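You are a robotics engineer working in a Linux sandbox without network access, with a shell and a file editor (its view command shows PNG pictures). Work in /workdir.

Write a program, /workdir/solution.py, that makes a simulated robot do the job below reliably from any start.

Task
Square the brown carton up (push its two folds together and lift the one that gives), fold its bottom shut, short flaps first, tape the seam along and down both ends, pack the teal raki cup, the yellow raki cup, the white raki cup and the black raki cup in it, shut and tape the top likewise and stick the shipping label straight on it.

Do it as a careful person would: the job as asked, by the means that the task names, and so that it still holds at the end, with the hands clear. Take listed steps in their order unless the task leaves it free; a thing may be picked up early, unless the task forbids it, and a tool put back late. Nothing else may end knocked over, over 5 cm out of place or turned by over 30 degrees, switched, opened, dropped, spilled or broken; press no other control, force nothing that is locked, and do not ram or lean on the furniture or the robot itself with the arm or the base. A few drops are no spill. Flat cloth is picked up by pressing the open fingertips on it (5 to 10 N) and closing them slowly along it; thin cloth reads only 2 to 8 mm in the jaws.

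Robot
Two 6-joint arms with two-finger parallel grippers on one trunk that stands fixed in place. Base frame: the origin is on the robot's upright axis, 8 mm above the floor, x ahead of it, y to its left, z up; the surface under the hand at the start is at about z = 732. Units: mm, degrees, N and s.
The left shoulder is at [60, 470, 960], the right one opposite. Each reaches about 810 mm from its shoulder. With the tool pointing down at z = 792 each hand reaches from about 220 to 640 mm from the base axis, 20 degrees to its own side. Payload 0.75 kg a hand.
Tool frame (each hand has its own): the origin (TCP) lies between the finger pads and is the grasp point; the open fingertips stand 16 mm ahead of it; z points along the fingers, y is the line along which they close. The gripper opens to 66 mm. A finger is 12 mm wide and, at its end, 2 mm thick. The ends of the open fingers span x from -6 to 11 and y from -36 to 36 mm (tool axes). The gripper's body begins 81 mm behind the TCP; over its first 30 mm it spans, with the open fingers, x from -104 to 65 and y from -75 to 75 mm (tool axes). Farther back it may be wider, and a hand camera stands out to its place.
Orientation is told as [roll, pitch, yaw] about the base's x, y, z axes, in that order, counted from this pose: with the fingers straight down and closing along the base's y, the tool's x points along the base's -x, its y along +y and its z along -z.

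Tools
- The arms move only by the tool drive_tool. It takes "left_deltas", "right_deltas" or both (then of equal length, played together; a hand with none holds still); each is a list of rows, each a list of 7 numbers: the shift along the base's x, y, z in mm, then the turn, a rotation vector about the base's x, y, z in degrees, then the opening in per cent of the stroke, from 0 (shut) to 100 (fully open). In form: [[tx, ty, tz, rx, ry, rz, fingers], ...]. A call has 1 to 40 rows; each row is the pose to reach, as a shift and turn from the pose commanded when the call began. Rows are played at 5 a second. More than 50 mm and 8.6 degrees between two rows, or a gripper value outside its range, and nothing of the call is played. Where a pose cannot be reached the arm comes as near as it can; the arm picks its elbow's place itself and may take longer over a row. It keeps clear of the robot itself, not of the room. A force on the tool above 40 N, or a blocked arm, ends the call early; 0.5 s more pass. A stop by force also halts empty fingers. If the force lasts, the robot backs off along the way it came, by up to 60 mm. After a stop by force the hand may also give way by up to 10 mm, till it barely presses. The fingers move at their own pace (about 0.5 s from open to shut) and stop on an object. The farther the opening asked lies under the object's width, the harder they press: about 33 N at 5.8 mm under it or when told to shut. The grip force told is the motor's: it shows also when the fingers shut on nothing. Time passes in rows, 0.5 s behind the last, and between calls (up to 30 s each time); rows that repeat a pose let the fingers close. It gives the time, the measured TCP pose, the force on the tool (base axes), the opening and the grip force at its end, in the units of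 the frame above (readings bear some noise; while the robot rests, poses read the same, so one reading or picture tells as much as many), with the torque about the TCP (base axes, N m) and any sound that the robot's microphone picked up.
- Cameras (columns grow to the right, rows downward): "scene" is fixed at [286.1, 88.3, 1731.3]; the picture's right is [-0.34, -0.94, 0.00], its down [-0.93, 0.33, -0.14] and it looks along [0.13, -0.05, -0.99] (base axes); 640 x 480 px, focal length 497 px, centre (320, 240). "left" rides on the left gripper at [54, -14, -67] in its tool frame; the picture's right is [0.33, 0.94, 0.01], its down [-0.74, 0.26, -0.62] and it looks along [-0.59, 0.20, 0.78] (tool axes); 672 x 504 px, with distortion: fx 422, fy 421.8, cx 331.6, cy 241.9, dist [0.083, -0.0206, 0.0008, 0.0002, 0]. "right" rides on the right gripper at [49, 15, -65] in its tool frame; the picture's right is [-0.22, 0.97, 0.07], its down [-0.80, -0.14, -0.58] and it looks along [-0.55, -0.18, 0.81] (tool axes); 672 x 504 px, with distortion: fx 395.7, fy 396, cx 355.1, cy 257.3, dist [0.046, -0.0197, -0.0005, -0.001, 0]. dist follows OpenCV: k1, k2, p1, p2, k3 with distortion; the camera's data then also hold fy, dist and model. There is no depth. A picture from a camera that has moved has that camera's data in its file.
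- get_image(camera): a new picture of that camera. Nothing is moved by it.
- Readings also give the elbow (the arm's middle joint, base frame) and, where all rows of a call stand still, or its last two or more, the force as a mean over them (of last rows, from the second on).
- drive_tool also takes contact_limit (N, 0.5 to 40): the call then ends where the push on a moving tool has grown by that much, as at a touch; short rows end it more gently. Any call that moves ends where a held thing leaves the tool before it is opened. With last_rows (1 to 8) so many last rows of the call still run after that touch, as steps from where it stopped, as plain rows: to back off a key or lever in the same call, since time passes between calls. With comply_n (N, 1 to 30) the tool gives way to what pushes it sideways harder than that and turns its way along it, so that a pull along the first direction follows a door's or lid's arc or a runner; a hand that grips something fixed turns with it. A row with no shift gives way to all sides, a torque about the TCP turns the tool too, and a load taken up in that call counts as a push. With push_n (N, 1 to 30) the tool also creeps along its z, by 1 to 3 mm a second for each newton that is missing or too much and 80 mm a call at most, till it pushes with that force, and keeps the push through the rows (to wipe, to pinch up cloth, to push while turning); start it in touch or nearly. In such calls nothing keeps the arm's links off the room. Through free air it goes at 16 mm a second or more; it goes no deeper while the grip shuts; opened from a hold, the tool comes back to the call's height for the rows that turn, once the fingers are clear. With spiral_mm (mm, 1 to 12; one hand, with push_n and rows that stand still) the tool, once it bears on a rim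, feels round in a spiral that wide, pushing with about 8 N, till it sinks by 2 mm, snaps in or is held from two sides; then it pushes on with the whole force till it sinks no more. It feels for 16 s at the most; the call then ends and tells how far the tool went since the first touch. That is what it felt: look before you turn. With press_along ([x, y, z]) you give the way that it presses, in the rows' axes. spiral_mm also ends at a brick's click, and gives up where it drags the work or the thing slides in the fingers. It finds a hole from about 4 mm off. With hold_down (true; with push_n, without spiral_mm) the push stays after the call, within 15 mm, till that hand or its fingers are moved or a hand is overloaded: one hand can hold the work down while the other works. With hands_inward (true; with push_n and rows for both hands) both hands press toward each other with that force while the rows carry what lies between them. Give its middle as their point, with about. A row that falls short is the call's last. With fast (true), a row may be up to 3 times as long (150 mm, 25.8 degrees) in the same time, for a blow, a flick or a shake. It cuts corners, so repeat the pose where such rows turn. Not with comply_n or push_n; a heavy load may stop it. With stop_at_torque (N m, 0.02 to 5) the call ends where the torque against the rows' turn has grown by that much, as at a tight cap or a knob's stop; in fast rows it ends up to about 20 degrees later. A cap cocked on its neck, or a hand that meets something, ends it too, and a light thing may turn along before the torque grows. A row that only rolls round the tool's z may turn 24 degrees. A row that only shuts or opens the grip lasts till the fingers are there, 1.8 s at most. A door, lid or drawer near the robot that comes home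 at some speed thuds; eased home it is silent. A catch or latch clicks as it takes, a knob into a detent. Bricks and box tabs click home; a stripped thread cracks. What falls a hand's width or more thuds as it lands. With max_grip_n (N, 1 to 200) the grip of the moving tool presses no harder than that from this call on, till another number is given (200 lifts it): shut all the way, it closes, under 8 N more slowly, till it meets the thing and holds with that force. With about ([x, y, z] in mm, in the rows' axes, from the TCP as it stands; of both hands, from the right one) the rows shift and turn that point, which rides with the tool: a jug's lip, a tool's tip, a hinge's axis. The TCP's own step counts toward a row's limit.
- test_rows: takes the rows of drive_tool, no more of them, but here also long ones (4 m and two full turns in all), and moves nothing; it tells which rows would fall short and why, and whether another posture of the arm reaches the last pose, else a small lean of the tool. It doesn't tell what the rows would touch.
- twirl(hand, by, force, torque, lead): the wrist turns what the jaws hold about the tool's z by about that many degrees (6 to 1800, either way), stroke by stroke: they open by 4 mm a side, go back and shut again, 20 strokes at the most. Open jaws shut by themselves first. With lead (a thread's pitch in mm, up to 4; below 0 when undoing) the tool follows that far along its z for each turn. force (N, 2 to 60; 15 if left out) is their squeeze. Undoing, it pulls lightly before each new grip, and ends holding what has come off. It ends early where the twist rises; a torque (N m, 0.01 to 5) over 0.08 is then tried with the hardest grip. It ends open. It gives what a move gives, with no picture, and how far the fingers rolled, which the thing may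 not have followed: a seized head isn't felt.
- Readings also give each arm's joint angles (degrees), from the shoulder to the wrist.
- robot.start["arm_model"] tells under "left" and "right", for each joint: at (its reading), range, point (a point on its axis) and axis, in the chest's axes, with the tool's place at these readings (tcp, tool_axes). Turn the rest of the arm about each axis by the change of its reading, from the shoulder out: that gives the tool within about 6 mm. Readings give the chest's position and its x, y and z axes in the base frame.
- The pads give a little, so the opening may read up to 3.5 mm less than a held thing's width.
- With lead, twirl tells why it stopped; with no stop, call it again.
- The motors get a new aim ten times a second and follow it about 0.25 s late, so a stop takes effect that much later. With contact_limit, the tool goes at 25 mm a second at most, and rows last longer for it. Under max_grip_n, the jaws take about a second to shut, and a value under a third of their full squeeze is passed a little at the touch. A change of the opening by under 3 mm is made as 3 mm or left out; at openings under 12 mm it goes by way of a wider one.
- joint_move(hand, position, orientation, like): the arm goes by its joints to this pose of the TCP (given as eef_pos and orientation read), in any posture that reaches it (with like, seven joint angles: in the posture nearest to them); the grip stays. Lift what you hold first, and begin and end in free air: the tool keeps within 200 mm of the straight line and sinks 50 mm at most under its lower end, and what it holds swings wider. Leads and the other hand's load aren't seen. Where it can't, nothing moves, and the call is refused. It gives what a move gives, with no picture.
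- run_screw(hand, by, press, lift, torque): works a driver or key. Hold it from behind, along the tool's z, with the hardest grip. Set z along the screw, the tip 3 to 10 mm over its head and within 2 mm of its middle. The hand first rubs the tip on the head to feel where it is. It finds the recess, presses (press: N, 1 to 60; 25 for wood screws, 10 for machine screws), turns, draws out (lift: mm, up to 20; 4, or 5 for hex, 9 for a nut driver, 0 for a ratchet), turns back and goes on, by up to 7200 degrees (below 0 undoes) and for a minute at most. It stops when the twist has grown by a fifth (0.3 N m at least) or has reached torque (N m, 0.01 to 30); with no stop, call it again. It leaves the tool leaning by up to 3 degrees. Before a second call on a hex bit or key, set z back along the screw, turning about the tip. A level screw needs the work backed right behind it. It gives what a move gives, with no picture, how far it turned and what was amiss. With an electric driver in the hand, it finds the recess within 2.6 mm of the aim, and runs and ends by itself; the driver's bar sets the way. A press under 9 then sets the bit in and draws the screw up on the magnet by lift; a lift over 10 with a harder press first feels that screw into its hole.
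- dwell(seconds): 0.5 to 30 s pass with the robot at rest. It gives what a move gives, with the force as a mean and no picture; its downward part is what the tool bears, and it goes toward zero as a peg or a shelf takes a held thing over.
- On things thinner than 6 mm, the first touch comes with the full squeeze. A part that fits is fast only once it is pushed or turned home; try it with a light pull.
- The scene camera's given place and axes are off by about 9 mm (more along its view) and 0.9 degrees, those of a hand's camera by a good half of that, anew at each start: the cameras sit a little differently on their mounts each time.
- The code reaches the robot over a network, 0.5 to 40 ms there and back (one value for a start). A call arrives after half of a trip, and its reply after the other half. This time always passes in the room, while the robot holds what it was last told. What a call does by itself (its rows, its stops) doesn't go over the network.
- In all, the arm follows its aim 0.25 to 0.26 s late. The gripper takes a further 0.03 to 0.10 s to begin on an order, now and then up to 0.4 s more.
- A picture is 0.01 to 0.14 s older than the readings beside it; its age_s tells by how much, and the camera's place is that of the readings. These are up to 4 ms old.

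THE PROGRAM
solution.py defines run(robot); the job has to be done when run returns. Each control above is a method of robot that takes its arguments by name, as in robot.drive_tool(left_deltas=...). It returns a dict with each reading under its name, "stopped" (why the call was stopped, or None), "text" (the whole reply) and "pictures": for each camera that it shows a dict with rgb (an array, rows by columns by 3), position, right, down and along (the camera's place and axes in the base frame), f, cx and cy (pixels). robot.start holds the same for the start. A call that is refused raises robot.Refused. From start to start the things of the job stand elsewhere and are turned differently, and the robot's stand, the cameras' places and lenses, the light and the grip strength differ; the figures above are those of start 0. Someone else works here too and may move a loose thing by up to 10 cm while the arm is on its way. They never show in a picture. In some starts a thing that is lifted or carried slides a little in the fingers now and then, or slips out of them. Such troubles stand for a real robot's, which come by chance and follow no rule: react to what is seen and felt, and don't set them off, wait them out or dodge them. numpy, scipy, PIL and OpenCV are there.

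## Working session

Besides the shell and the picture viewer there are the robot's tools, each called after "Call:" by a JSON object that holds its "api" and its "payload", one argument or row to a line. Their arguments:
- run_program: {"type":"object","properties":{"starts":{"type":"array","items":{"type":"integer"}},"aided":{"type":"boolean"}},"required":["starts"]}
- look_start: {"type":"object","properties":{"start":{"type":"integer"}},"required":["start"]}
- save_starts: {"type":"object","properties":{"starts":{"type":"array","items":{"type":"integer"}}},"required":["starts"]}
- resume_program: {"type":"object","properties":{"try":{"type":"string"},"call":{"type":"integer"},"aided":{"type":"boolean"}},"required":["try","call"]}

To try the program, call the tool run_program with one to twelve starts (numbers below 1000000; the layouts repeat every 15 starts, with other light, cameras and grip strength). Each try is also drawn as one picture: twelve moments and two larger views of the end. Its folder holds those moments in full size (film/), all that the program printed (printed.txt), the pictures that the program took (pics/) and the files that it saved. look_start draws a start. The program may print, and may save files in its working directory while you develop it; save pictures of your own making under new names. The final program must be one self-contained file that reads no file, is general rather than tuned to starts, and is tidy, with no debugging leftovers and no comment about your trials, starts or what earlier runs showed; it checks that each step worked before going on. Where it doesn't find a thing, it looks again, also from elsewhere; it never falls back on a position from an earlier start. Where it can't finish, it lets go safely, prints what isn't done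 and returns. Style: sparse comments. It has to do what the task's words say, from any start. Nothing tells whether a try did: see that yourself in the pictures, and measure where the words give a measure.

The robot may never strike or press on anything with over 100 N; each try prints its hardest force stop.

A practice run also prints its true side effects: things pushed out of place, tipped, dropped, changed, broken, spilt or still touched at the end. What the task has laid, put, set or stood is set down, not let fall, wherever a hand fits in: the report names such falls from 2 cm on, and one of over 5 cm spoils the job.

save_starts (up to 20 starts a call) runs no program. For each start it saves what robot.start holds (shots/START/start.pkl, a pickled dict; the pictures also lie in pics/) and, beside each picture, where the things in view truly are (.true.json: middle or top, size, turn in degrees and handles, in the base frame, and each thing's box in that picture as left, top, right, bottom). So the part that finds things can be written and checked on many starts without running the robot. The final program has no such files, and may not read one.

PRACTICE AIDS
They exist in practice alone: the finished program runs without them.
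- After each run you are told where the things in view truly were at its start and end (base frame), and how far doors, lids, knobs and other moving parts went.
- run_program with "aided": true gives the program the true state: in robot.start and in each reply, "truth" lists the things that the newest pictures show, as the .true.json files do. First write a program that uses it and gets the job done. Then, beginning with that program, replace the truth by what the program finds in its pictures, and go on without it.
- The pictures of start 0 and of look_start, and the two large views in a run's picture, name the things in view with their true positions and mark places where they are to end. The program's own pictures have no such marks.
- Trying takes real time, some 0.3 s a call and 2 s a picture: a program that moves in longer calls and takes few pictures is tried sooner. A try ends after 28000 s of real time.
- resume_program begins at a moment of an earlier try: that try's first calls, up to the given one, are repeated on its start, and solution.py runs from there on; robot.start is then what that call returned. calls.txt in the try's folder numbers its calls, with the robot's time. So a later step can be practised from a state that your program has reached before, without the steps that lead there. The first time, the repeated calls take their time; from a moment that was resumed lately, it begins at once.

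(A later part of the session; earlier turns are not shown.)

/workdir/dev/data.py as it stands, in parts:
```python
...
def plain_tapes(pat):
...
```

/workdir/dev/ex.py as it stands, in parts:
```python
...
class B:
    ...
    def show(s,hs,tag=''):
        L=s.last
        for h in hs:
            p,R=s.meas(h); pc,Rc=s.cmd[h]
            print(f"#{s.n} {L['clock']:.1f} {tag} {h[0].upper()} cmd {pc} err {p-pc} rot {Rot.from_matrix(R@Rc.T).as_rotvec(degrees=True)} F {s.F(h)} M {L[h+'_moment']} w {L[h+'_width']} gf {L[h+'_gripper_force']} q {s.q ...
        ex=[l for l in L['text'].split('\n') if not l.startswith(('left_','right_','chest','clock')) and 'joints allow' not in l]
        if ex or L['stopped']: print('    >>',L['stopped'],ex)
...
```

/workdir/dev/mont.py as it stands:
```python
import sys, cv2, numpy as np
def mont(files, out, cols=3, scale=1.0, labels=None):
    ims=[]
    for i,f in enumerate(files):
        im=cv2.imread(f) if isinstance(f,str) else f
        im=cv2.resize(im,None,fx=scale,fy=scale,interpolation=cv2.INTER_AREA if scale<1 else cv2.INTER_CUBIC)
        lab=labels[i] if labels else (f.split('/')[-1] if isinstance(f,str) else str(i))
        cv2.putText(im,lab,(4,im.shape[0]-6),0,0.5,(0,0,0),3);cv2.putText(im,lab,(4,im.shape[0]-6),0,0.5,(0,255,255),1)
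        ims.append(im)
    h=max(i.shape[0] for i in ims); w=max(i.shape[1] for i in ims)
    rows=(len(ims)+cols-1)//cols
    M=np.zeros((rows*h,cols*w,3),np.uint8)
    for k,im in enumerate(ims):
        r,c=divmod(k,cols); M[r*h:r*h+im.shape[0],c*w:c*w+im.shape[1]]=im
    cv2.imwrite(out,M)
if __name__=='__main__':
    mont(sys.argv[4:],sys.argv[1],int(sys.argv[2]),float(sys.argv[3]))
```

Call:
{"api": "run_program", "payload": {
  "starts": [174,175,176,177,178,179,180,181,182,183,184,185]
}}

```text
start 174: the program ran to its end; ended at 2019 s after 869 calls; force stops 0; side effects: none; picture: runs/136_start174/film.png
truly, at the start (base frame, mm): brown carton middle [360.0, 185.0, 736.0], turned -86.0 degrees; teal raki cup middle [441.0, -218.0, 759.0], turned -174.0 degrees; brown carton inside top [321.0, 182.0, 808.0], turned -86.0 degrees; yellow raki cup middle [533.0, -28.0, 759.0], turned -179.0 degrees; white raki cup middle [356.0, -90.0, 759.0], turned -73.0 degrees; black raki cup middle [349.0, -220.0, 759.0], turned -17.0 degrees; shipping label middle [546.0, -266.0, 809.0], turned -91.0 degrees; brown carton left wall middle [358.0, 210.0, 742.0], turned to 2.0 degrees (shut 90.0, open 0.0); brown carton left top flap middle [436.0, 215.0, 742.0], turned to 0.0 degrees (shut 90.0, open 0.0); brown carton front top flap middle [441.0, 191.0, 736.0], turned to 0.0 degrees (shut 90.0, open 0.0); brown carton back wall middle [370.0, 45.0, 745.0], turned to 178.0 degrees (shut 90.0, open 0.0); brown carton left bottom flap middle [281.0, 204.0, 742.0], turned to 0.0 degrees (shut 90.0, open 0.0); brown carton back top flap middle [451.0, 51.0, 745.0], turned to 0.0 degrees (shut 90.0, open 0.0); brown carton front bottom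 flap middle [279.0, 179.0, 736.0], turned to 0.0 degrees (shut 90.0, open 0.0); brown carton right wall middle [372.0, 20.0, 738.0], turned to 2.0 degrees (shut 90.0, open 0.0); brown carton back bottom flap middle [289.0, 40.0, 745.0], turned to 0.0 degrees (shut 90.0, open 0.0)
truly, at the end (base frame, mm): brown carton middle [476.0, 33.0, 782.0], turned -132.0 degrees; shipping label middle [445.0, 65.0, 829.0], turned -41.0 degrees; red tape gun middle [397.0, 426.0, 763.0], turned -6.0 degrees; slate slab middle [381.0, 694.0, 746.0], turned -85.0 degrees; blue t-shirt middle [564.0, -588.0, 761.0], its own corners (two of the hem, then the upper outer ends) [[511.0, -616.0, 740.0], [533.0, -567.0, 736.0], [576.0, -621.0, 735.0], [549.0, -443.0, 741.0]], the middle of its top edge [600.0, -547.0, 736.0], 20% lying open
truly, parts that move: brown carton left wall turns from 90 (shut) to 0 (open) degrees: 2 at the start, 2 to 135 on the way, 89.8 at the end; brown carton left top flap turns from 90 (shut) to 0 (open) degrees: 0 at the start, 0 to 104.3 on the way, 89.9 at the end; brown carton front top flap turns from 90 (shut) to 0 (open) degrees: 0 at the start, -8.4 to 90.4 on the way, 90.3 at the end; brown carton back wall turns from 90 (shut) to 0 (open) degrees: 178 at the start, 45 to 178 on the way, 90.2 at the end; brown carton left bottom flap turns from 90 (shut) to 0 (open) degrees: 0 at the start, 0 to 104.5 on the way, 89.7 at the end; brown carton back top flap turns from 90 (shut) to 0 (open) degrees: 0 at the start, -5.8 to 90.3 on the way, 90.2 at the end; brown carton front bottom flap turns from 90 (shut) to 0 (open) degrees: 0 at the start, 0 to 90.3 on the way, 90 at the end; brown carton right wall turns from 90 (shut) to 0 (open) degrees: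 2 at the start, 2 to 91.6 on the way, 89.8 at the end

start 175: the program ran to its end; ended at 1889 s after 818 calls; force stops 0; side effects: none; picture: runs/136_start175/film.png
truly, at the start (base frame, mm): brown carton middle [445.0, 216.0, 736.0], turned -46.0 degrees; teal raki cup middle [511.0, -131.0, 759.0], turned 175.0 degrees; brown carton inside top [416.0, 189.0, 808.0], turned -46.0 degrees; yellow raki cup middle [383.0, -344.0, 759.0], turned 33.0 degrees; white raki cup middle [429.0, -16.0, 759.0], turned -61.0 degrees; black raki cup middle [330.0, -137.0, 759.0], turned 114.0 degrees; shipping label middle [553.0, -290.0, 810.0], turned -76.0 degrees; brown carton left bottom flap middle [372.0, 181.0, 743.0], turned to 0.0 degrees (shut 90.0, open 0.0); brown carton front bottom flap middle [386.0, 160.0, 736.0], turned to -0.0 degrees (shut 90.0, open 0.0); brown carton left wall middle [428.0, 235.0, 743.0], turned to 2.0 degrees (shut 90.0, open 0.0); brown carton back bottom flap middle [483.0, 59.0, 745.0], turned to 0.0 degrees (shut 90.0, open 0.0); brown carton right bottom flap middle [503.0, 44.0, 739.0], turned to -0.0 degrees (shut 90.0, open 0.0); brown carton back wall middle [541.0, 115.0, 745.0], turned to 178.0 degrees (shut 90.0, open 0.0); brown carton left top flap middle [484.0, 288.0, 743.0], turned to 0.0 degrees (shut 90.0, open 0.0); brown carton front top flap middle [504.0, 273.0, 736.0], turned to -0.0 degrees (shut 90.0, open 0.0); brown carton back top flap middle [600.0, 171.0, 745.0], turned to 0.0 degrees (shut 90.0, open 0.0)
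truly, at the end (base frame, mm): brown carton middle [489.0, 21.0, 782.0], turned -133.0 degrees; shipping label middle [458.0, 52.0, 829.0], turned -42.0 degrees; blue t-shirt middle [490.0, -611.0, 761.0], its own corners (two of the hem, then the upper outer ends) [[433.0, -629.0, 740.0], [463.0, -585.0, 736.0], [496.0, -646.0, 736.0], [503.0, -466.0, 742.0]], the middle of its top edge [533.0, -577.0, 736.0], 20% lying open; red tape gun middle [567.0, 462.0, 763.0], turned -11.0 degrees
truly, parts that move: brown carton left bottom flap turns from 90 (shut) to 0 (open) degrees: 0 at the start, 0 to 105 on the way, 89.7 at the end; brown carton front bottom flap turns from 90 (shut) to 0 (open) degrees: -0 at the start, -0 to 90.3 on the way, 90 at the end; brown carton left wall turns from 90 (shut) to 0 (open) degrees: 2 at the start, 2 to 135 on the way, 89.7 at the end; brown carton back bottom flap turns from 90 (shut) to 0 (open) degrees: 0 at the start, -7.2 to 90.4 on the way, 90 at the end; brown carton right bottom flap turns from 90 (shut) to 0 (open) degrees: -0 at the start, -0.1 to 105.7 on the way, 89.7 at the end; brown carton back wall turns from 90 (shut) to 0 (open) degrees: 178 at the start, 45 to 178 on the way, 90.3 at the end; brown carton left top flap turns from 90 (shut) to 0 (open) degrees: 0 at the start, 0 to 104.2 on the way, 90 at the end; brown carton front top flap turns from 90 (shut) to 0 (open) degrees: -0 at the start, -6.5 to 90.4 on the way, 90.3 at the end

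start 176: the program ran to its end; ended at 2053 s after 915 calls; force stops 0; side effects: none; picture: runs/136_start176/film.png
truly, at the start (base frame, mm): brown carton middle [459.0, 250.0, 747.0], turned -61.0 degrees; teal raki cup middle [561.0, -29.0, 770.0], turned -171.0 degrees; brown carton inside top [424.0, 231.0, 818.0], turned -61.0 degrees; yellow raki cup middle [312.0, 23.0, 770.0], turned -32.0 degrees; white raki cup middle [291.0, -247.0, 770.0], turned -114.0 degrees; black raki cup middle [327.0, -100.0, 770.0], turned -91.0 degrees; shipping label middle [521.0, -149.0, 820.0], turned -108.0 degrees; label feeder middle [546.0, -158.0, 782.0], turned -108.0 degrees; brown carton left wall middle [446.0, 272.0, 753.0], turned to 2.0 degrees (shut 90.0, open 0.0); brown carton left bottom flap middle [379.0, 234.0, 753.0], turned to 0.0 degrees (shut 90.0, open 0.0); brown carton front bottom flap middle [388.0, 210.0, 747.0], turned to 0.0 degrees (shut 90.0, open 0.0); brown carton left top flap middle [514.0, 310.0, 753.0], turned to 0.0 degrees (shut 90.0, open 0.0); brown carton front top flap middle [530.0, 290.0, 747.0], turned to 0.0 degrees (shut 90.0, open 0.0); brown carton back wall middle [527.0, 128.0, 756.0], turned to 178.0 degrees (shut 90.0, open 0.0); brown carton back bottom flap middle [456.0, 88.0, 756.0], turned to 0.0 degrees (shut 90.0, open 0.0); red tape gun middle [499.0, 453.0, 774.0], turned -14.0 degrees
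truly, at the end (base frame, mm): brown carton middle [477.0, 26.0, 792.0], turned -133.0 degrees; shipping label middle [444.0, 59.0, 840.0], turned -42.0 degrees; clay rosette middle [340.0, 671.0, 775.0], turned -90.0 degrees; blue t-shirt middle [474.0, -583.0, 771.0], its own corners (two of the hem, then the upper outer ends) [[419.0, -605.0, 751.0], [445.0, -559.0, 747.0], [483.0, -616.0, 746.0], [473.0, -437.0, 752.0]], the middle of its top edge [514.0, -545.0, 747.0], 20% lying open; clay leaf middle [415.0, 671.0, 774.0], turned -90.0 degrees; loop handle middle [489.0, 670.0, 786.0], turned 0.0 degrees; red tape gun middle [505.0, 448.0, 774.0], turned -11.0 degrees; slate slab middle [415.0, 710.0, 758.0], turned -90.0 degrees; clay leaf middle [415.0, 750.0, 774.0], turned -90.0 degrees; loop handle middle [490.0, 750.0, 786.0], turned 0.0 degrees
truly, parts that move: brown carton left wall turns from 90 (shut) to 0 (open) degrees: 2 at the start, 2 to 135 on the way, 89.7 at the end; brown carton left bottom flap turns from 90 (shut) to 0 (open) degrees: 0 at the start, 0 to 106 on the way, 89.7 at the end; brown carton front bottom flap turns from 90 (shut) to 0 (open) degrees: 0 at the start, 0 to 90.3 on the way, 90 at the end; brown carton left top flap turns from 90 (shut) to 0 (open) degrees: 0 at the start, 0 to 107.5 on the way, 90 at the end; brown carton front top flap turns from 90 (shut) to 0 (open) degrees: 0 at the start, -8 to 90.4 on the way, 90.3 at the end; brown carton back wall turns from 90 (shut) to 0 (open) degrees: 178 at the start, 45 to 178 on the way, 90.3 at the end; brown carton back bottom flap turns from 90 (shut) to 0 (open) degrees: 0 at the start, -11.4 to 90.4 on the way, 90 at the end; brown carton back top flap turns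 from 90 (shut) to 0 (open) degrees: 0 at the start, -4.2 to 90.3 on the way, 90.2 at the end

start 177: the program ran to its end; ended at 1926 s after 836 calls; force stops 0; side effects: none; picture: runs/136_start177/film.png
truly, at the start (base frame, mm): teal raki cup middle [409.0, -262.0, 759.0], turned -95.0 degrees; brown carton inside top [466.0, 252.0, 808.0], turned -114.0 degrees; yellow raki cup middle [411.0, -135.0, 759.0], turned 41.0 degrees; white raki cup middle [419.0, -71.0, 759.0], turned 65.0 degrees; black raki cup middle [302.0, -256.0, 759.0], turned -63.0 degrees; shipping label middle [578.0, -192.0, 809.0], turned -95.0 degrees; brown carton back bottom flap middle [371.0, 142.0, 745.0], turned to 0.0 degrees (shut 90.0, open 0.0); brown carton right bottom flap middle [364.0, 117.0, 738.0], turned to -0.0 degrees (shut 90.0, open 0.0); brown carton back wall middle [445.0, 108.0, 745.0], turned to 178.0 degrees (shut 90.0, open 0.0); brown carton right wall middle [435.0, 85.0, 738.0], turned to 2.0 degrees (shut 90.0, open 0.0); brown carton front bottom flap middle [428.0, 269.0, 736.0], turned to -0.0 degrees (shut 90.0, open 0.0); brown carton left bottom flap middle [442.0, 290.0, 742.0], turned to 0.0 degrees (shut 90.0, open 0.0); brown carton back top flap middle [519.0, 75.0, 745.0], turned to 0.0 degrees (shut 90.0, open 0.0); brown carton left wall middle [513.0, 259.0, 742.0], turned to 2.0 degrees (shut 90.0, open 0.0); brown carton right top flap middle [505.0, 53.0, 738.0], turned to -0.0 degrees (shut 90.0, open 0.0); brown carton front top flap middle [577.0, 202.0, 736.0], turned to -0.0 degrees (shut 90.0, open 0.0)
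truly, at the end (base frame, mm): brown carton middle [485.0, 24.0, 782.0], turned -131.0 degrees; shipping label middle [453.0, 54.0, 829.0], turned -40.0 degrees; red tape gun middle [451.0, 442.0, 763.0], turned 21.0 degrees; clay leaf middle [450.0, 674.0, 764.0], turned -90.0 degrees; blue t-shirt middle [516.0, -578.0, 761.0], its own corners (two of the hem, then the upper outer ends) [[461.0, -601.0, 740.0], [487.0, -555.0, 736.0], [526.0, -612.0, 735.0], [515.0, -433.0, 741.0]], the middle of its top edge [556.0, -540.0, 736.0], 20% lying open; loop handle middle [529.0, 674.0, 775.0], turned 0.0 degrees; slate slab middle [450.0, 714.0, 747.0], turned -90.0 degrees
truly, parts that move: brown carton back bottom flap turns from 90 (shut) to 0 (open) degrees: 0 at the start, -12.1 to 90.4 on the way, 90 at the end; brown carton right bottom flap turns from 90 (shut) to 0 (open) degrees: -0 at the start, -0 to 106 on the way, 89.7 at the end; brown carton back wall turns from 90 (shut) to 0 (open) degrees: 178 at the start, 45 to 178 on the way, 90.1 at the end; brown carton right wall turns from 90 (shut) to 0 (open) degrees: 2 at the start, 2 to 91.2 on the way, 89.9 at the end; brown carton front bottom flap turns from 90 (shut) to 0 (open) degrees: -0 at the start, -0.1 to 90.3 on the way, 90 at the end; brown carton left bottom flap turns from 90 (shut) to 0 (open) degrees: 0 at the start, 0 to 105.1 on the way, 89.7 at the end; brown carton back top flap turns from 90 (shut) to 0 (open) degrees: 0 at the start, -7.1 to 90.3 on the way, 90.2 at the end; brown carton left wall turns from 90 (shut) to 0 (open) degrees: 2 at the start, 2 to 135 on the way, 89.9 at the end

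start 178: the program ran to its end; ended at 2015 s after 885 calls; force stops 0; side effects: none; picture: runs/136_start178/film.png
truly, at the start (base frame, mm): brown carton middle [476.0, 282.0, 746.0], turned -79.0 degrees; teal raki cup middle [432.0, -302.0, 770.0], turned 134.0 degrees; brown carton inside top [437.0, 274.0, 818.0], turned -79.0 degrees; yellow raki cup middle [517.0, 2.0, 770.0], turned -104.0 degrees; white raki cup middle [355.0, -33.0, 770.0], turned -45.0 degrees; black raki cup middle [342.0, 139.0, 770.0], turned 177.0 degrees; shipping label middle [603.0, -181.0, 820.0], turned -103.0 degrees; brown carton right bottom flap middle [432.0, 105.0, 749.0], turned to -0.0 degrees (shut 90.0, open 0.0); brown carton back bottom flap middle [423.0, 129.0, 755.0], turned to 0.0 degrees (shut 90.0, open 0.0); brown carton left bottom flap middle [395.0, 291.0, 752.0], turned to 0.0 degrees (shut 90.0, open 0.0); brown carton front bottom flap middle [396.0, 266.0, 746.0], turned to -0.0 degrees (shut 90.0, open 0.0); brown carton left wall middle [471.0, 306.0, 752.0], turned to 2.0 degrees (shut 90.0, open 0.0); brown carton right wall middle [508.0, 120.0, 749.0], turned to 2.0 degrees (shut 90.0, open 0.0); brown carton back wall middle [503.0, 145.0, 755.0], turned to 178.0 degrees (shut 90.0, open 0.0); brown carton left top flap middle [547.0, 322.0, 752.0], turned to 0.0 degrees (shut 90.0, open 0.0); brown carton front top flap middle [555.0, 298.0, 746.0], turned to -0.0 degrees (shut 90.0, open 0.0)
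truly, at the end (base frame, mm): brown carton middle [479.0, 28.0, 792.0], turned -132.0 degrees; shipping label middle [446.0, 62.0, 839.0], turned -39.0 degrees; clay rosette middle [448.0, 676.0, 774.0], turned -74.0 degrees; red tape gun middle [498.0, 482.0, 773.0], turned 13.0 degrees; blue t-shirt middle [554.0, -578.0, 771.0], its own corners (two of the hem, then the upper outer ends) [[500.0, -602.0, 750.0], [524.0, -555.0, 746.0], [564.0, -612.0, 745.0], [550.0, -432.0, 751.0]], the middle of its top edge [593.0, -539.0, 746.0], 20% lying open; clay rosette middle [426.0, 749.0, 774.0], turned -74.0 degrees; clay leaf middle [522.0, 698.0, 775.0], turned -74.0 degrees; slate slab middle [511.0, 734.0, 758.0], turned -74.0 degrees; clay leaf middle [500.0, 771.0, 775.0], turned -74.0 degrees; loop handle middle [595.0, 720.0, 785.0], turned 16.0 degrees
truly, parts that move: brown carton right bottom flap turns from 90 (shut) to 0 (open) degrees: -0 at the start, -0.1 to 105.6 on the way, 89.7 at the end; brown carton back bottom flap turns from 90 (shut) to 0 (open) degrees: 0 at the start, -13.5 to 90.4 on the way, 90 at the end; brown carton left bottom flap turns from 90 (shut) to 0 (open) degrees: 0 at the start, 0 to 105.5 on the way, 89.7 at the end; brown carton front bottom flap turns from 90 (shut) to 0 (open) degrees: -0 at the start, -0 to 90.3 on the way, 90 at the end; brown carton left wall turns from 90 (shut) to 0 (open) degrees: 2 at the start, 2 to 135 on the way, 89.8 at the end; brown carton right wall turns from 90 (shut) to 0 (open) degrees: 2 at the start, 2 to 91.7 on the way, 89.8 at the end; brown carton back wall turns from 90 (shut) to 0 (open) degrees: 178 at the start, 45 to 178 on the way, 90.2 at the end; brown carton left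 top flap turns from 90 (shut) to 0 (open) degrees: 0 at the start, 0 to 105.3 on the way, 89.9 at the end

start 179: the program ran to its end; ended at 2011 s after 900 calls; force stops 0; side effects: none; picture: runs/136_start179/film.png
truly, at the start (base frame, mm): teal raki cup middle [333.0, -139.0, 768.0], turned -117.0 degrees; brown carton inside top [418.0, 145.0, 817.0], turned -109.0 degrees; yellow raki cup middle [431.0, -168.0, 768.0], turned -6.0 degrees; white raki cup middle [345.0, -245.0, 768.0], turned 53.0 degrees; black raki cup middle [589.0, -82.0, 768.0], turned -60.0 degrees; shipping label middle [578.0, -266.0, 818.0], turned -86.0 degrees; brown carton back bottom flap middle [333.0, 26.0, 754.0], turned to 0.0 degrees (shut 90.0, open 0.0); brown carton back wall middle [410.0, 0.0, 754.0], turned to 178.0 degrees (shut 90.0, open 0.0); brown carton front bottom flap middle [378.0, 159.0, 745.0], turned to 0.0 degrees (shut 90.0, open 0.0); brown carton left bottom flap middle [390.0, 181.0, 751.0], turned to 0.0 degrees (shut 90.0, open 0.0); label feeder middle [604.0, -264.0, 781.0], turned -86.0 degrees; brown carton left wall middle [463.0, 156.0, 751.0], turned to 2.0 degrees (shut 90.0, open 0.0); brown carton back top flap middle [487.0, -26.0, 754.0], turned to 0.0 degrees (shut 90.0, open 0.0); brown carton right top flap middle [475.0, -49.0, 747.0], turned to -0.0 degrees (shut 90.0, open 0.0); brown carton front top flap middle [532.0, 106.0, 745.0], turned to 0.0 degrees (shut 90.0, open 0.0); brown carton left top flap middle [537.0, 131.0, 751.0], turned to 0.0 degrees (shut 90.0, open 0.0)
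truly, at the end (base frame, mm): brown carton middle [481.0, 26.0, 791.0], turned -132.0 degrees; shipping label middle [446.0, 59.0, 838.0], turned -43.0 degrees; red tape gun middle [466.0, 411.0, 772.0], turned -8.0 degrees; blue t-shirt middle [495.0, -630.0, 770.0], its own corners (two of the hem, then the upper outer ends) [[439.0, -650.0, 749.0], [466.0, -605.0, 745.0], [502.0, -664.0, 744.0], [500.0, -484.0, 750.0]], the middle of its top edge [536.0, -594.0, 745.0], 20% lying open; clay leaf middle [496.0, 645.0, 771.0], turned -84.0 degrees; slate slab middle [488.0, 665.0, 755.0], turned -93.0 degrees; loop handle middle [566.0, 621.0, 782.0], turned -3.0 degrees
truly, parts that move: brown carton back bottom flap turns from 90 (shut) to 0 (open) degrees: 0 at the start, -9.5 to 90.4 on the way, 90 at the end; brown carton back wall turns from 90 (shut) to 0 (open) degrees: 178 at the start, 45 to 178 on the way, 90.2 at the end; brown carton front bottom flap turns from 90 (shut) to 0 (open) degrees: 0 at the start, -0.1 to 90.3 on the way, 90 at the end; brown carton left bottom flap turns from 90 (shut) to 0 (open) degrees: 0 at the start, 0 to 104.6 on the way, 89.7 at the end; brown carton left wall turns from 90 (shut) to 0 (open) degrees: 2 at the start, 2 to 135 on the way, 89.8 at the end; brown carton back top flap turns from 90 (shut) to 0 (open) degrees: 0 at the start, -6.3 to 90.3 on the way, 90.2 at the end; brown carton right top flap turns from 90 (shut) to 0 (open) degrees: -0 at the start, -0.1 to 105.4 on the way, 90 at the end; brown carton front top flap turns from 90 (shut) to 0 (open) degrees: 0 at the start, -8.2 to 90.4 on the way, 90.3 at the end

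start 180: the program ran to its end; ended at 2125 s after 927 calls; force stops 0; side effects: none; picture: runs/136_start180/film.png
truly, at the start (base frame, mm): brown carton middle [459.0, 319.0, 734.0], turned -112.0 degrees; teal raki cup middle [612.0, 187.0, 757.0], turned 126.0 degrees; brown carton inside top [422.0, 334.0, 805.0], turned -112.0 degrees; yellow raki cup middle [536.0, -60.0, 757.0], turned 58.0 degrees; white raki cup middle [313.0, -170.0, 757.0], turned 67.0 degrees; black raki cup middle [346.0, 64.0, 757.0], turned 167.0 degrees; shipping label middle [425.0, -184.0, 807.0], turned -102.0 degrees; brown carton left bottom flap middle [397.0, 371.0, 740.0], turned to 0.0 degrees (shut 90.0, open 0.0); brown carton front bottom flap middle [384.0, 349.0, 734.0], turned to 0.0 degrees (shut 90.0, open 0.0); brown carton back bottom flap middle [331.0, 220.0, 742.0], turned to 0.0 degrees (shut 90.0, open 0.0); brown carton left wall middle [469.0, 342.0, 740.0], turned to 2.0 degrees (shut 90.0, open 0.0); brown carton back wall middle [406.0, 189.0, 742.0], turned to 178.0 degrees (shut 90.0, open 0.0); brown carton right wall middle [397.0, 166.0, 736.0], turned to 2.0 degrees (shut 90.0, open 0.0); brown carton left top flap middle [540.0, 313.0, 740.0], turned to 0.0 degrees (shut 90.0, open 0.0); brown carton front top flap middle [535.0, 288.0, 734.0], turned to 0.0 degrees (shut 90.0, open 0.0); brown carton back top flap middle [482.0, 158.0, 742.0], turned to 0.0 degrees (shut 90.0, open 0.0)
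truly, at the end (base frame, mm): brown carton middle [475.0, 30.0, 779.0], turned -132.0 degrees; shipping label middle [444.0, 62.0, 827.0], turned -41.0 degrees; red tape gun middle [481.0, 525.0, 761.0], turned 58.0 degrees; blue t-shirt middle [509.0, -494.0, 758.0], its own corners (two of the hem, then the upper outer ends) [[454.0, -517.0, 737.0], [479.0, -471.0, 734.0], [519.0, -527.0, 733.0], [506.0, -348.0, 739.0]], the middle of its top edge [548.0, -455.0, 734.0], 20% lying open; slate slab middle [426.0, 798.0, 744.0], turned -89.0 degrees
truly, parts that move: brown carton left bottom flap turns from 90 (shut) to 0 (open) degrees: 0 at the start, 0 to 107.5 on the way, 89.7 at the end; brown carton front bottom flap turns from 90 (shut) to 0 (open) degrees: 0 at the start, 0 to 90.3 on the way, 90 at the end; brown carton back bottom flap turns from 90 (shut) to 0 (open) degrees: 0 at the start, -9.5 to 90.4 on the way, 90 at the end; brown carton left wall turns from 90 (shut) to 0 (open) degrees: 2 at the start, 2 to 135 on the way, 89.8 at the end; brown carton back wall turns from 90 (shut) to 0 (open) degrees: 178 at the start, 45 to 178 on the way, 90.2 at the end; brown carton right wall turns from 90 (shut) to 0 (open) degrees: 2 at the start, 2 to 135 on the way, 89.8 at the end; brown carton left top flap turns from 90 (shut) to 0 (open) degrees: 0 at the start, 0 to 106.6 on the way, 90 at the end; brown carton front top flap turns from 90 (shut) to 0 (open) degrees: 0 at the start, -9.6 to 90.4 on the way, 90.3 at the end

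start 181: the program ran to its end; ended at 1862 s after 802 calls; force stops 0; side effects: none; picture: runs/136_start181/film.png
truly, at the start (base frame, mm): teal raki cup middle [432.0, -163.0, 759.0], turned 63.0 degrees; brown carton inside top [460.0, 289.0, 808.0], turned -108.0 degrees; yellow raki cup middle [378.0, 8.0, 759.0], turned -8.0 degrees; white raki cup middle [311.0, -170.0, 759.0], turned 150.0 degrees; black raki cup middle [465.0, -68.0, 759.0], turned 8.0 degrees; shipping label middle [581.0, -146.0, 809.0], turned -113.0 degrees; brown carton back bottom flap middle [378.0, 168.0, 745.0], turned to 0.0 degrees (shut 90.0, open 0.0); brown carton right bottom flap middle [374.0, 143.0, 738.0], turned to -0.0 degrees (shut 90.0, open 0.0); brown carton back wall middle [456.0, 143.0, 745.0], turned to 178.0 degrees (shut 90.0, open 0.0); brown carton front bottom flap middle [420.0, 301.0, 736.0], turned to 0.0 degrees (shut 90.0, open 0.0); brown carton left bottom flap middle [432.0, 324.0, 742.0], turned to 0.0 degrees (shut 90.0, open 0.0); brown carton left wall middle [506.0, 301.0, 742.0], turned to 2.0 degrees (shut 90.0, open 0.0); brown carton back top flap middle [533.0, 119.0, 745.0], turned to 0.0 degrees (shut 90.0, open 0.0); brown carton right top flap middle [522.0, 96.0, 738.0], turned to -0.0 degrees (shut 90.0, open 0.0); brown carton front top flap middle [575.0, 252.0, 736.0], turned to 0.0 degrees (shut 90.0, open 0.0); brown carton left top flap middle [579.0, 277.0, 742.0], turned to 0.0 degrees (shut 90.0, open 0.0)
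truly, at the end (base frame, mm): brown carton middle [471.0, 24.0, 782.0], turned -132.0 degrees; shipping label middle [442.0, 55.0, 829.0], turned -41.0 degrees; red tape gun middle [431.0, 496.0, 763.0], turned 19.0 degrees; blue t-shirt middle [566.0, -540.0, 761.0], its own corners (two of the hem, then the upper outer ends) [[513.0, -566.0, 740.0], [535.0, -518.0, 736.0], [577.0, -573.0, 735.0], [555.0, -395.0, 741.0]], the middle of its top edge [603.0, -499.0, 736.0], 20% lying open; slate slab middle [416.0, 746.0, 747.0], turned -86.0 degrees
truly, parts that move: brown carton back bottom flap turns from 90 (shut) to 0 (open) degrees: 0 at the start, -11 to 90.4 on the way, 90 at the end; brown carton right bottom flap turns from 90 (shut) to 0 (open) degrees: -0 at the start, -0 to 106.5 on the way, 89.7 at the end; brown carton back wall turns from 90 (shut) to 0 (open) degrees: 178 at the start, 45 to 178 on the way, 90.3 at the end; brown carton front bottom flap turns from 90 (shut) to 0 (open) degrees: 0 at the start, 0 to 90.3 on the way, 90 at the end; brown carton left bottom flap turns from 90 (shut) to 0 (open) degrees: 0 at the start, 0 to 104.9 on the way, 89.7 at the end; brown carton left wall turns from 90 (shut) to 0 (open) degrees: 2 at the start, 2 to 135 on the way, 89.7 at the end; brown carton back top flap turns from 90 (shut) to 0 (open) degrees: 0 at the start, -4.7 to 90.3 on the way, 90.2 at the end; brown carton right top flap turns from 90 (shut) to 0 (open) degrees: -0 at the start, -0.1 to 104.3 on the way, 90 at the end

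start 182: the program ran to its end; ended at 2101 s after 931 calls; force stops 0; side effects: none; picture: runs/136_start182/film.png
truly, at the start (base frame, mm): teal raki cup middle [293.0, -21.0, 759.0], turned 92.0 degrees; brown carton inside top [313.0, 206.0, 807.0], turned -17.0 degrees; yellow raki cup middle [289.0, 56.0, 759.0], turned -7.0 degrees; white raki cup middle [538.0, -15.0, 759.0], turned -163.0 degrees; black raki cup middle [279.0, -201.0, 759.0], turned -142.0 degrees; shipping label middle [467.0, -158.0, 809.0], turned -69.0 degrees; label feeder middle [491.0, -148.0, 771.0], turned -69.0 degrees; brown carton left wall middle [301.0, 252.0, 742.0], turned to 2.0 degrees (shut 90.0, open 0.0); brown carton left top flap middle [323.0, 326.0, 742.0], turned to 0.0 degrees (shut 90.0, open 0.0); brown carton back wall middle [459.0, 204.0, 744.0], turned to 178.0 degrees (shut 90.0, open 0.0); brown carton front top flap middle [348.0, 322.0, 735.0], turned to -0.0 degrees (shut 90.0, open 0.0); brown carton back top flap middle [482.0, 282.0, 744.0], turned to 0.0 degrees (shut 90.0, open 0.0); brown carton left bottom flap middle [278.0, 177.0, 742.0], turned to 0.0 degrees (shut 90.0, open 0.0); brown carton front bottom flap middle [301.0, 166.0, 735.0], turned to -0.0 degrees (shut 90.0, open 0.0); brown carton back bottom flap middle [435.0, 126.0, 744.0], turned to 0.0 degrees (shut 90.0, open 0.0); brown carton right bottom flap middle [460.0, 123.0, 738.0], turned to -0.0 degrees (shut 90.0, open 0.0)
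truly, at the end (base frame, mm): brown carton middle [481.0, 28.0, 781.0], turned -132.0 degrees; shipping label middle [448.0, 60.0, 828.0], turned -42.0 degrees; blue t-shirt middle [401.0, -504.0, 760.0], its own corners (two of the hem, then the upper outer ends) [[345.0, -524.0, 739.0], [373.0, -479.0, 735.0], [408.0, -538.0, 735.0], [408.0, -359.0, 741.0]], the middle of its top edge [443.0, -469.0, 735.0], 20% lying open; red tape gun middle [447.0, 454.0, 763.0], turned -42.0 degrees; slate slab middle [410.0, 790.0, 746.0], turned -93.0 degrees
truly, parts that move: brown carton left wall turns from 90 (shut) to 0 (open) degrees: 2 at the start, 2 to 135 on the way, 89.4 at the end; brown carton left top flap turns from 90 (shut) to 0 (open) degrees: 0 at the start, 0 to 106.5 on the way, 90 at the end; brown carton back wall turns from 90 (shut) to 0 (open) degrees: 178 at the start, 45 to 178 on the way, 90.6 at the end; brown carton front top flap turns from 90 (shut) to 0 (open) degrees: -0 at the start, -7.9 to 90.4 on the way, 90.3 at the end; brown carton back top flap turns from 90 (shut) to 0 (open) degrees: 0 at the start, -4.3 to 90.3 on the way, 90.2 at the end; brown carton left bottom flap turns from 90 (shut) to 0 (open) degrees: 0 at the start, 0 to 104.2 on the way, 89.7 at the end; brown carton front bottom flap turns from 90 (shut) to 0 (open) degrees: -0 at the start, -1 to 90.4 on the way, 90 at the end; brown carton back bottom flap turns from 90 (shut) to 0 (open) degrees: 0 at the start, -8 to 90.4 on the way, 90 at the end

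start 183: the program ran to its end; ended at 2154 s after 968 calls; force stops 0; side effects: none; picture: runs/136_start183/film.png
truly, at the start (base frame, mm): teal raki cup middle [430.0, -141.0, 765.0], turned 25.0 degrees; brown carton inside top [432.0, 160.0, 813.0], turned -95.0 degrees; yellow raki cup middle [452.0, -264.0, 765.0], turned 112.0 degrees; white raki cup middle [488.0, -180.0, 765.0], turned 62.0 degrees; black raki cup middle [478.0, -359.0, 765.0], turned 111.0 degrees; shipping label middle [593.0, -312.0, 815.0], turned -50.0 degrees; brown carton back bottom flap middle [377.0, 25.0, 750.0], turned to 0.0 degrees (shut 90.0, open 0.0); brown carton right bottom flap middle [379.0, -1.0, 744.0], turned to -0.0 degrees (shut 90.0, open 0.0); brown carton back wall middle [458.0, 17.0, 750.0], turned to 178.0 degrees (shut 90.0, open 0.0); brown carton front bottom flap middle [390.0, 164.0, 741.0], turned to -0.0 degrees (shut 90.0, open 0.0); brown carton right wall middle [456.0, -8.0, 744.0], turned to 2.0 degrees (shut 90.0, open 0.0); brown carton left bottom flap middle [397.0, 189.0, 748.0], turned to 0.0 degrees (shut 90.0, open 0.0); brown carton left wall middle [474.0, 181.0, 748.0], turned to 2.0 degrees (shut 90.0, open 0.0); brown carton back top flap middle [539.0, 9.0, 750.0], turned to 0.0 degrees (shut 90.0, open 0.0); brown carton right top flap middle [533.0, -15.0, 744.0], turned to -0.0 degrees (shut 90.0, open 0.0); brown carton front top flap middle [552.0, 149.0, 741.0], turned to -0.0 degrees (shut 90.0, open 0.0)
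truly, at the end (base frame, mm): brown carton middle [479.0, 24.0, 787.0], turned -133.0 degrees; shipping label middle [447.0, 56.0, 835.0], turned -42.0 degrees; red tape gun middle [482.0, 378.0, 769.0], turned 7.0 degrees; blue t-shirt middle [614.0, -647.0, 766.0], its own corners (two of the hem, then the upper outer ends) [[562.0, -676.0, 745.0], [582.0, -627.0, 741.0], [627.0, -679.0, 741.0], [595.0, -502.0, 747.0]], the middle of its top edge [649.0, -605.0, 741.0], 20% lying open
truly, parts that move: brown carton back bottom flap turns from 90 (shut) to 0 (open) degrees: 0 at the start, -15.8 to 90.4 on the way, 90 at the end; brown carton right bottom flap turns from 90 (shut) to 0 (open) degrees: -0 at the start, -0 to 104.5 on the way, 89.7 at the end; brown carton back wall turns from 90 (shut) to 0 (open) degrees: 178 at the start, 45 to 178 on the way, 90.1 at the end; brown carton front bottom flap turns from 90 (shut) to 0 (open) degrees: -0 at the start, -0 to 90.3 on the way, 90 at the end; brown carton right wall turns from 90 (shut) to 0 (open) degrees: 2 at the start, 2 to 91.5 on the way, 89.9 at the end; brown carton left bottom flap turns from 90 (shut) to 0 (open) degrees: 0 at the start, 0 to 103.4 on the way, 89.7 at the end; brown carton left wall turns from 90 (shut) to 0 (open) degrees: 2 at the start, 2 to 135 on the way, 89.9 at the end; brown carton back top flap turns from 90 (shut) to 0 (open) degrees: 0 at the start, -4.3 to 90.3 on the way, 90.2 at the end

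start 184: the program ran to its end; ended at 2010 s after 913 calls; force stops 0; side effects: none; picture: runs/136_start184/film.png
truly, at the start (base frame, mm): brown carton middle [362.0, 152.0, 734.0], turned -87.0 degrees; teal raki cup middle [313.0, -239.0, 757.0], turned 135.0 degrees; brown carton inside top [323.0, 150.0, 805.0], turned -87.0 degrees; yellow raki cup middle [393.0, -349.0, 757.0], turned -101.0 degrees; white raki cup middle [561.0, -103.0, 757.0], turned 135.0 degrees; black raki cup middle [435.0, -174.0, 757.0], turned -135.0 degrees; shipping label middle [575.0, -322.0, 807.0], turned -57.0 degrees; brown carton back wall middle [370.0, 12.0, 743.0], turned to 178.0 degrees (shut 90.0, open 0.0); brown carton back bottom flap middle [289.0, 8.0, 743.0], turned to 0.0 degrees (shut 90.0, open 0.0); brown carton back top flap middle [451.0, 17.0, 743.0], turned to 0.0 degrees (shut 90.0, open 0.0); brown carton right top flap middle [449.0, -8.0, 736.0], turned to -0.0 degrees (shut 90.0, open 0.0); brown carton left wall middle [361.0, 177.0, 740.0], turned to 2.0 degrees (shut 90.0, open 0.0); brown carton front bottom flap middle [281.0, 147.0, 734.0], turned to 0.0 degrees (shut 90.0, open 0.0); brown carton left bottom flap middle [283.0, 173.0, 740.0], turned to 0.0 degrees (shut 90.0, open 0.0); brown carton front top flap middle [443.0, 157.0, 734.0], turned to 0.0 degrees (shut 90.0, open 0.0); brown carton left top flap middle [438.0, 181.0, 740.0], turned to 0.0 degrees (shut 90.0, open 0.0)
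truly, at the end (base frame, mm): brown carton middle [475.0, 30.0, 779.0], turned -132.0 degrees; shipping label middle [441.0, 61.0, 827.0], turned -41.0 degrees; slate slab middle [366.0, 623.0, 744.0], turned -84.0 degrees; red tape gun middle [401.0, 391.0, 761.0], turned 14.0 degrees; blue t-shirt middle [576.0, -655.0, 758.0], its own corners (two of the hem, then the upper outer ends) [[524.0, -683.0, 738.0], [545.0, -634.0, 734.0], [589.0, -687.0, 733.0], [559.0, -510.0, 739.0]], the middle of its top edge [612.0, -612.0, 734.0], 20% lying open
truly, parts that move: brown carton back wall turns from 90 (shut) to 0 (open) degrees: 178 at the start, 45 to 178 on the way, 90.2 at the end; brown carton back bottom flap turns from 90 (shut) to 0 (open) degrees: 0 at the start, -12.1 to 90.4 on the way, 90 at the end; brown carton back top flap turns from 90 (shut) to 0 (open) degrees: 0 at the start, -4.4 to 90.4 on the way, 90.2 at the end; brown carton right top flap turns from 90 (shut) to 0 (open) degrees: -0 at the start, -0 to 105.2 on the way, 90 at the end; brown carton left wall turns from 90 (shut) to 0 (open) degrees: 2 at the start, 2 to 135 on the way, 89.8 at the end; brown carton front bottom flap turns from 90 (shut) to 0 (open) degrees: 0 at the start, -0.2 to 90.3 on the way, 90 at the end; brown carton left bottom flap turns from 90 (shut) to 0 (open) degrees: 0 at the start, 0 to 103.1 on the way, 89.7 at the end; brown carton front top flap turns from 90 (shut) to 0 (open) degrees: 0 at the start, -11 to 90.4 on the way, 90.3 at the end

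start 185: the program ran to its end; ended at 2056 s after 909 calls; force stops 0; side effects: none; picture: runs/136_start185/film.png
truly, at the start (base frame, mm): brown carton middle [326.0, 15.0, 740.0], turned 21.0 degrees; teal raki cup middle [298.0, -161.0, 764.0], turned 113.0 degrees; brown carton inside top [340.0, -22.0, 812.0], turned 21.0 degrees; yellow raki cup middle [400.0, -148.0, 764.0], turned -28.0 degrees; white raki cup middle [349.0, -213.0, 764.0], turned 1.0 degrees; black raki cup middle [569.0, -76.0, 764.0], turned 83.0 degrees; shipping label middle [517.0, -218.0, 814.0], turned -75.0 degrees; brown carton left top flap middle [274.0, 78.0, 746.0], turned to 0.0 degrees (shut 90.0, open 0.0); brown carton left wall middle [302.0, 6.0, 746.0], turned to 2.0 degrees (shut 90.0, open 0.0); label feeder middle [542.0, -211.0, 776.0], turned -75.0 degrees; brown carton front top flap middle [296.0, 91.0, 740.0], turned to -0.0 degrees (shut 90.0, open 0.0); brown carton left bottom flap middle [330.0, -67.0, 746.0], turned to 0.0 degrees (shut 90.0, open 0.0); brown carton front bottom flap middle [355.0, -61.0, 740.0], turned to -0.0 degrees (shut 90.0, open 0.0); brown carton back wall middle [456.0, 65.0, 749.0], turned to 178.0 degrees (shut 90.0, open 0.0); brown carton back top flap middle [427.0, 141.0, 749.0], turned to 0.0 degrees (shut 90.0, open 0.0); brown carton back bottom flap middle [485.0, -11.0, 749.0], turned to 0.0 degrees (shut 90.0, open 0.0)
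truly, at the end (base frame, mm): brown carton middle [479.0, 29.0, 786.0], turned -132.0 degrees; shipping label middle [447.0, 61.0, 833.0], turned -41.0 degrees; clay leaf middle [325.0, 668.0, 767.0], turned -85.0 degrees; clay rosette middle [247.0, 661.0, 767.0], turned -85.0 degrees; loop handle middle [404.0, 675.0, 779.0], turned 5.0 degrees; red tape gun middle [393.0, 368.0, 767.0], turned -32.0 degrees; blue t-shirt middle [499.0, -577.0, 765.0], its own corners (two of the hem, then the upper outer ends) [[446.0, -605.0, 744.0], [467.0, -556.0, 740.0], [511.0, -610.0, 739.0], [485.0, -432.0, 745.0]], the middle of its top edge [535.0, -536.0, 740.0], 20% lying open; slate slab middle [322.0, 706.0, 751.0], turned -85.0 degrees; clay rosette middle [240.0, 736.0, 767.0], turned -85.0 degrees; loop handle middle [397.0, 750.0, 779.0], turned 5.0 degrees
truly, parts that move: brown carton left top flap turns from 90 (shut) to 0 (open) degrees: 0 at the start, 0 to 104.7 on the way, 90 at the end; brown carton left wall turns from 90 (shut) to 0 (open) degrees: 2 at the start, 2 to 135 on the way, 89.8 at the end; brown carton front top flap turns from 90 (shut) to 0 (open) degrees: -0 at the start, -12.4 to 90.4 on the way, 90.3 at the end; brown carton left bottom flap turns from 90 (shut) to 0 (open) degrees: 0 at the start, 0 to 104.8 on the way, 89.7 at the end; brown carton front bottom flap turns from 90 (shut) to 0 (open) degrees: -0 at the start, -0.1 to 90.3 on the way, 90 at the end; brown carton back wall turns from 90 (shut) to 0 (open) degrees: 178 at the start, 45 to 178 on the way, 90.2 at the end; brown carton back top flap turns from 90 (shut) to 0 (open) degrees: 0 at the start, -6.2 to 90.3 on the way, 90.2 at the end; brown carton back bottom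 flap turns from 90 (shut) to 0 (open) degrees: 0 at the start, -13 to 90.4 on the way, 90 at the end
```

```bash
cd /workdir; cmp solution.py finals/v6.py && cmp solution.py runs/136_start174/solution.py && echo same; wc -c runs/136_*/printed.txt | tr '\n' ';'; echo; cat runs/136_*/printed.txt | cut -c1-200; ./p <<'E'
ims,names=plain_tapes('136_*'); print(len(ims))
show(ims,8,.68,names,'t136')
E
```

```text
same
0 runs/136_start174/printed.txt;0 runs/136_start175/printed.txt;0 runs/136_start176/printed.txt;0 runs/136_start177/printed.txt;0 runs/136_start178/printed.txt;0 runs/136_start179/printed.txt;0 runs/136_start180/printed.txt;0 runs/136_start181/printed.txt;0 runs/136_start182/printed.txt;0 runs/136_start183/printed.txt;0 runs/136_start184/printed.txt;0 runs/136_start185/printed.txt;0 total;
48
```

View /workdir/view/t136.png

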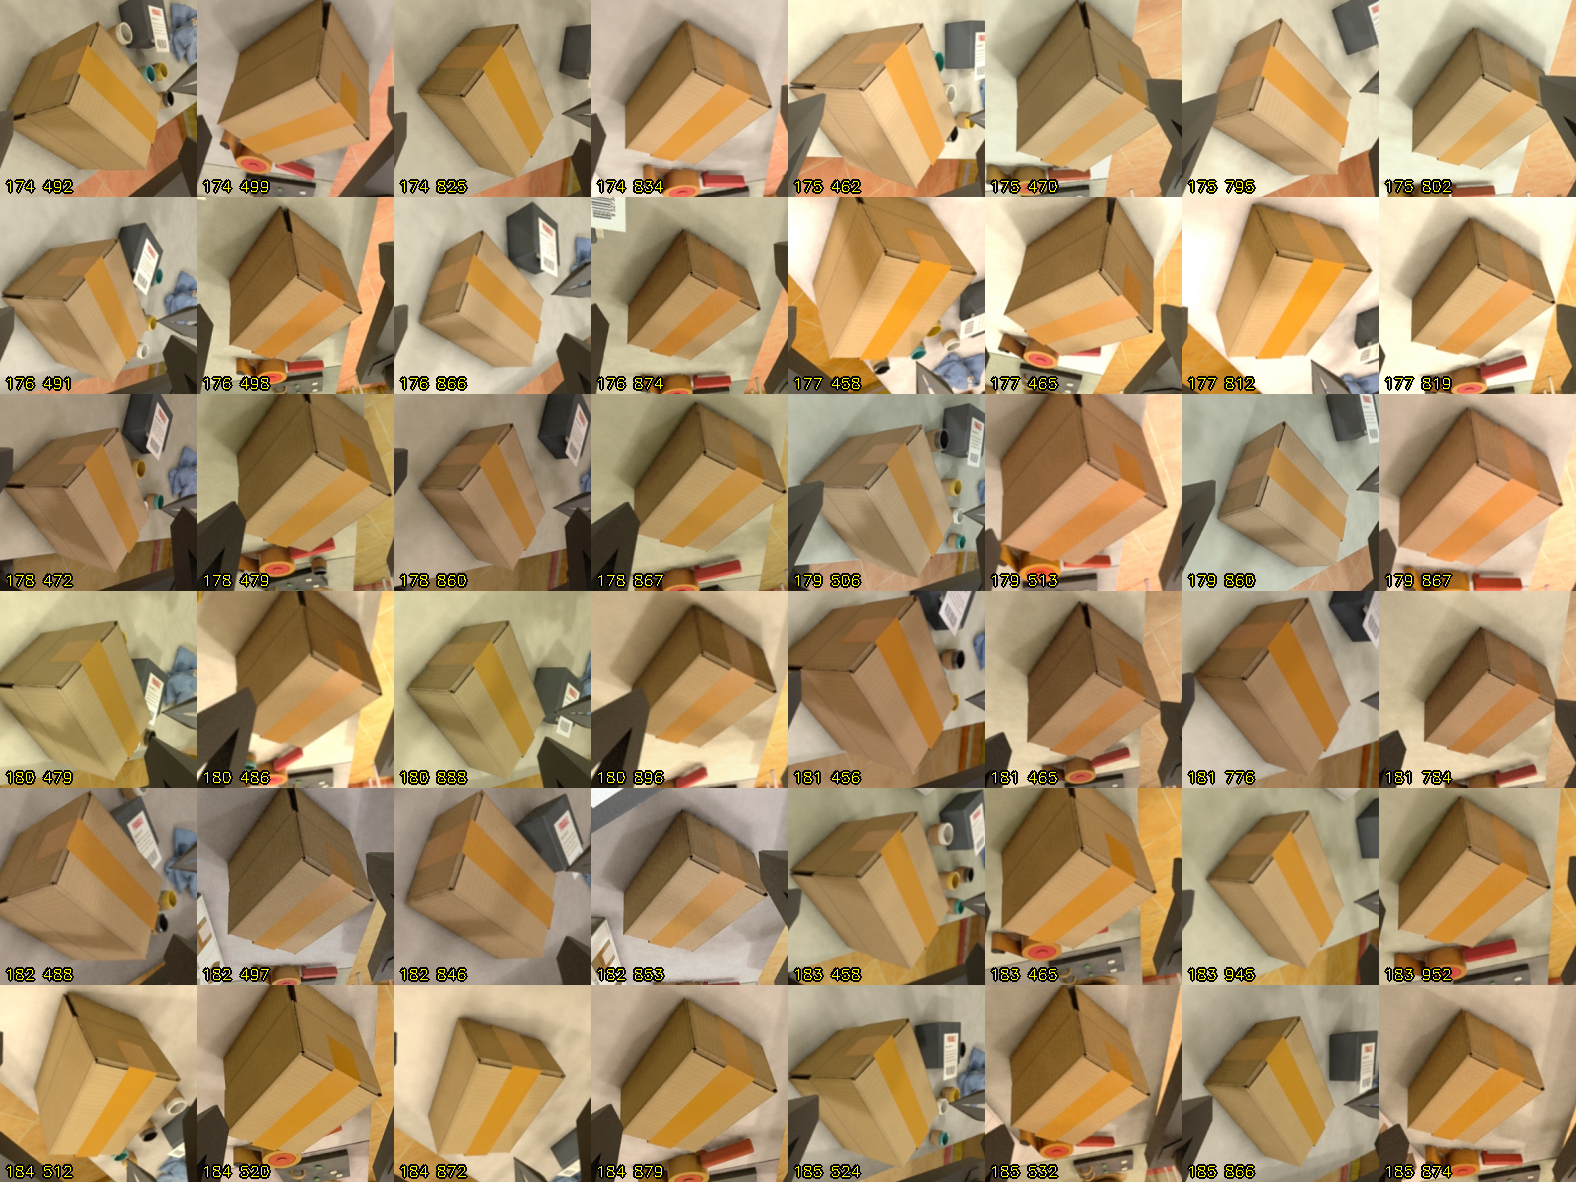

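```bash
cd /workdir && cmp solution.py finals/v6.py && echo same && wc solution.py && ls runs | grep '^136' && ls runs/136_start183 && ls runs/136_start183/pics | wc -l && ls runs/136_start183/film && cat p && grep -n "^def " dev/data.py
```

```text
same
  2468  14697 119195 solution.py
136_start174
136_start175
136_start176
136_start177
136_start178
136_start179
136_start180
136_start181
136_start182
136_start183
136_start184
136_start185
calls.txt
film
film.png
pics
printed.txt
solution.py
348
00_0s.png
01_50s.png
02_113s.png
03_185s.png
04_335s.png
05_527s.png
06_730s.png
07_958s.png
08_1179s.png
09_1454s.png
10_1795s.png
11_2154s.png
#!/bin/bash
# python from stdin with dev/data loaded
cd /workdir; rm -f view/a.png; (echo "from data import *"; cat) > /tmp/p.py; PYTHONPATH=/workdir/dev:$PYTHONPATH python /tmp/p.py 2>&1 | tail -${1:-60}
5:def data(s):
11:def truez(T): return truth_box(T)[0][2,3]
12:def show(ims,cols,scale=1.,names=None,to='a'): mont(ims,f'/workdir/view/{to}.png',cols,scale,names or [str(k) for k in range(len(ims))])
16:def state(run,call=None,cls=None):
24:def views(m,lo=0,hi=9999): return [loadview(f,{a.name:a for a in m.arms}) for f in sorted(glob.glob(m.dir+'/my/*[lr].png'),key=lambda f:int(os.path.basename(f).split('_')[0])) if lo<=int(os.path.basename(f).split('_')[0])<=hi]
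25:def unwrap(m,V,s=2.6):
31:def tapes(pat):
38:def crop_brown(im,size=190):
43:def plain_tapes(pat):
```

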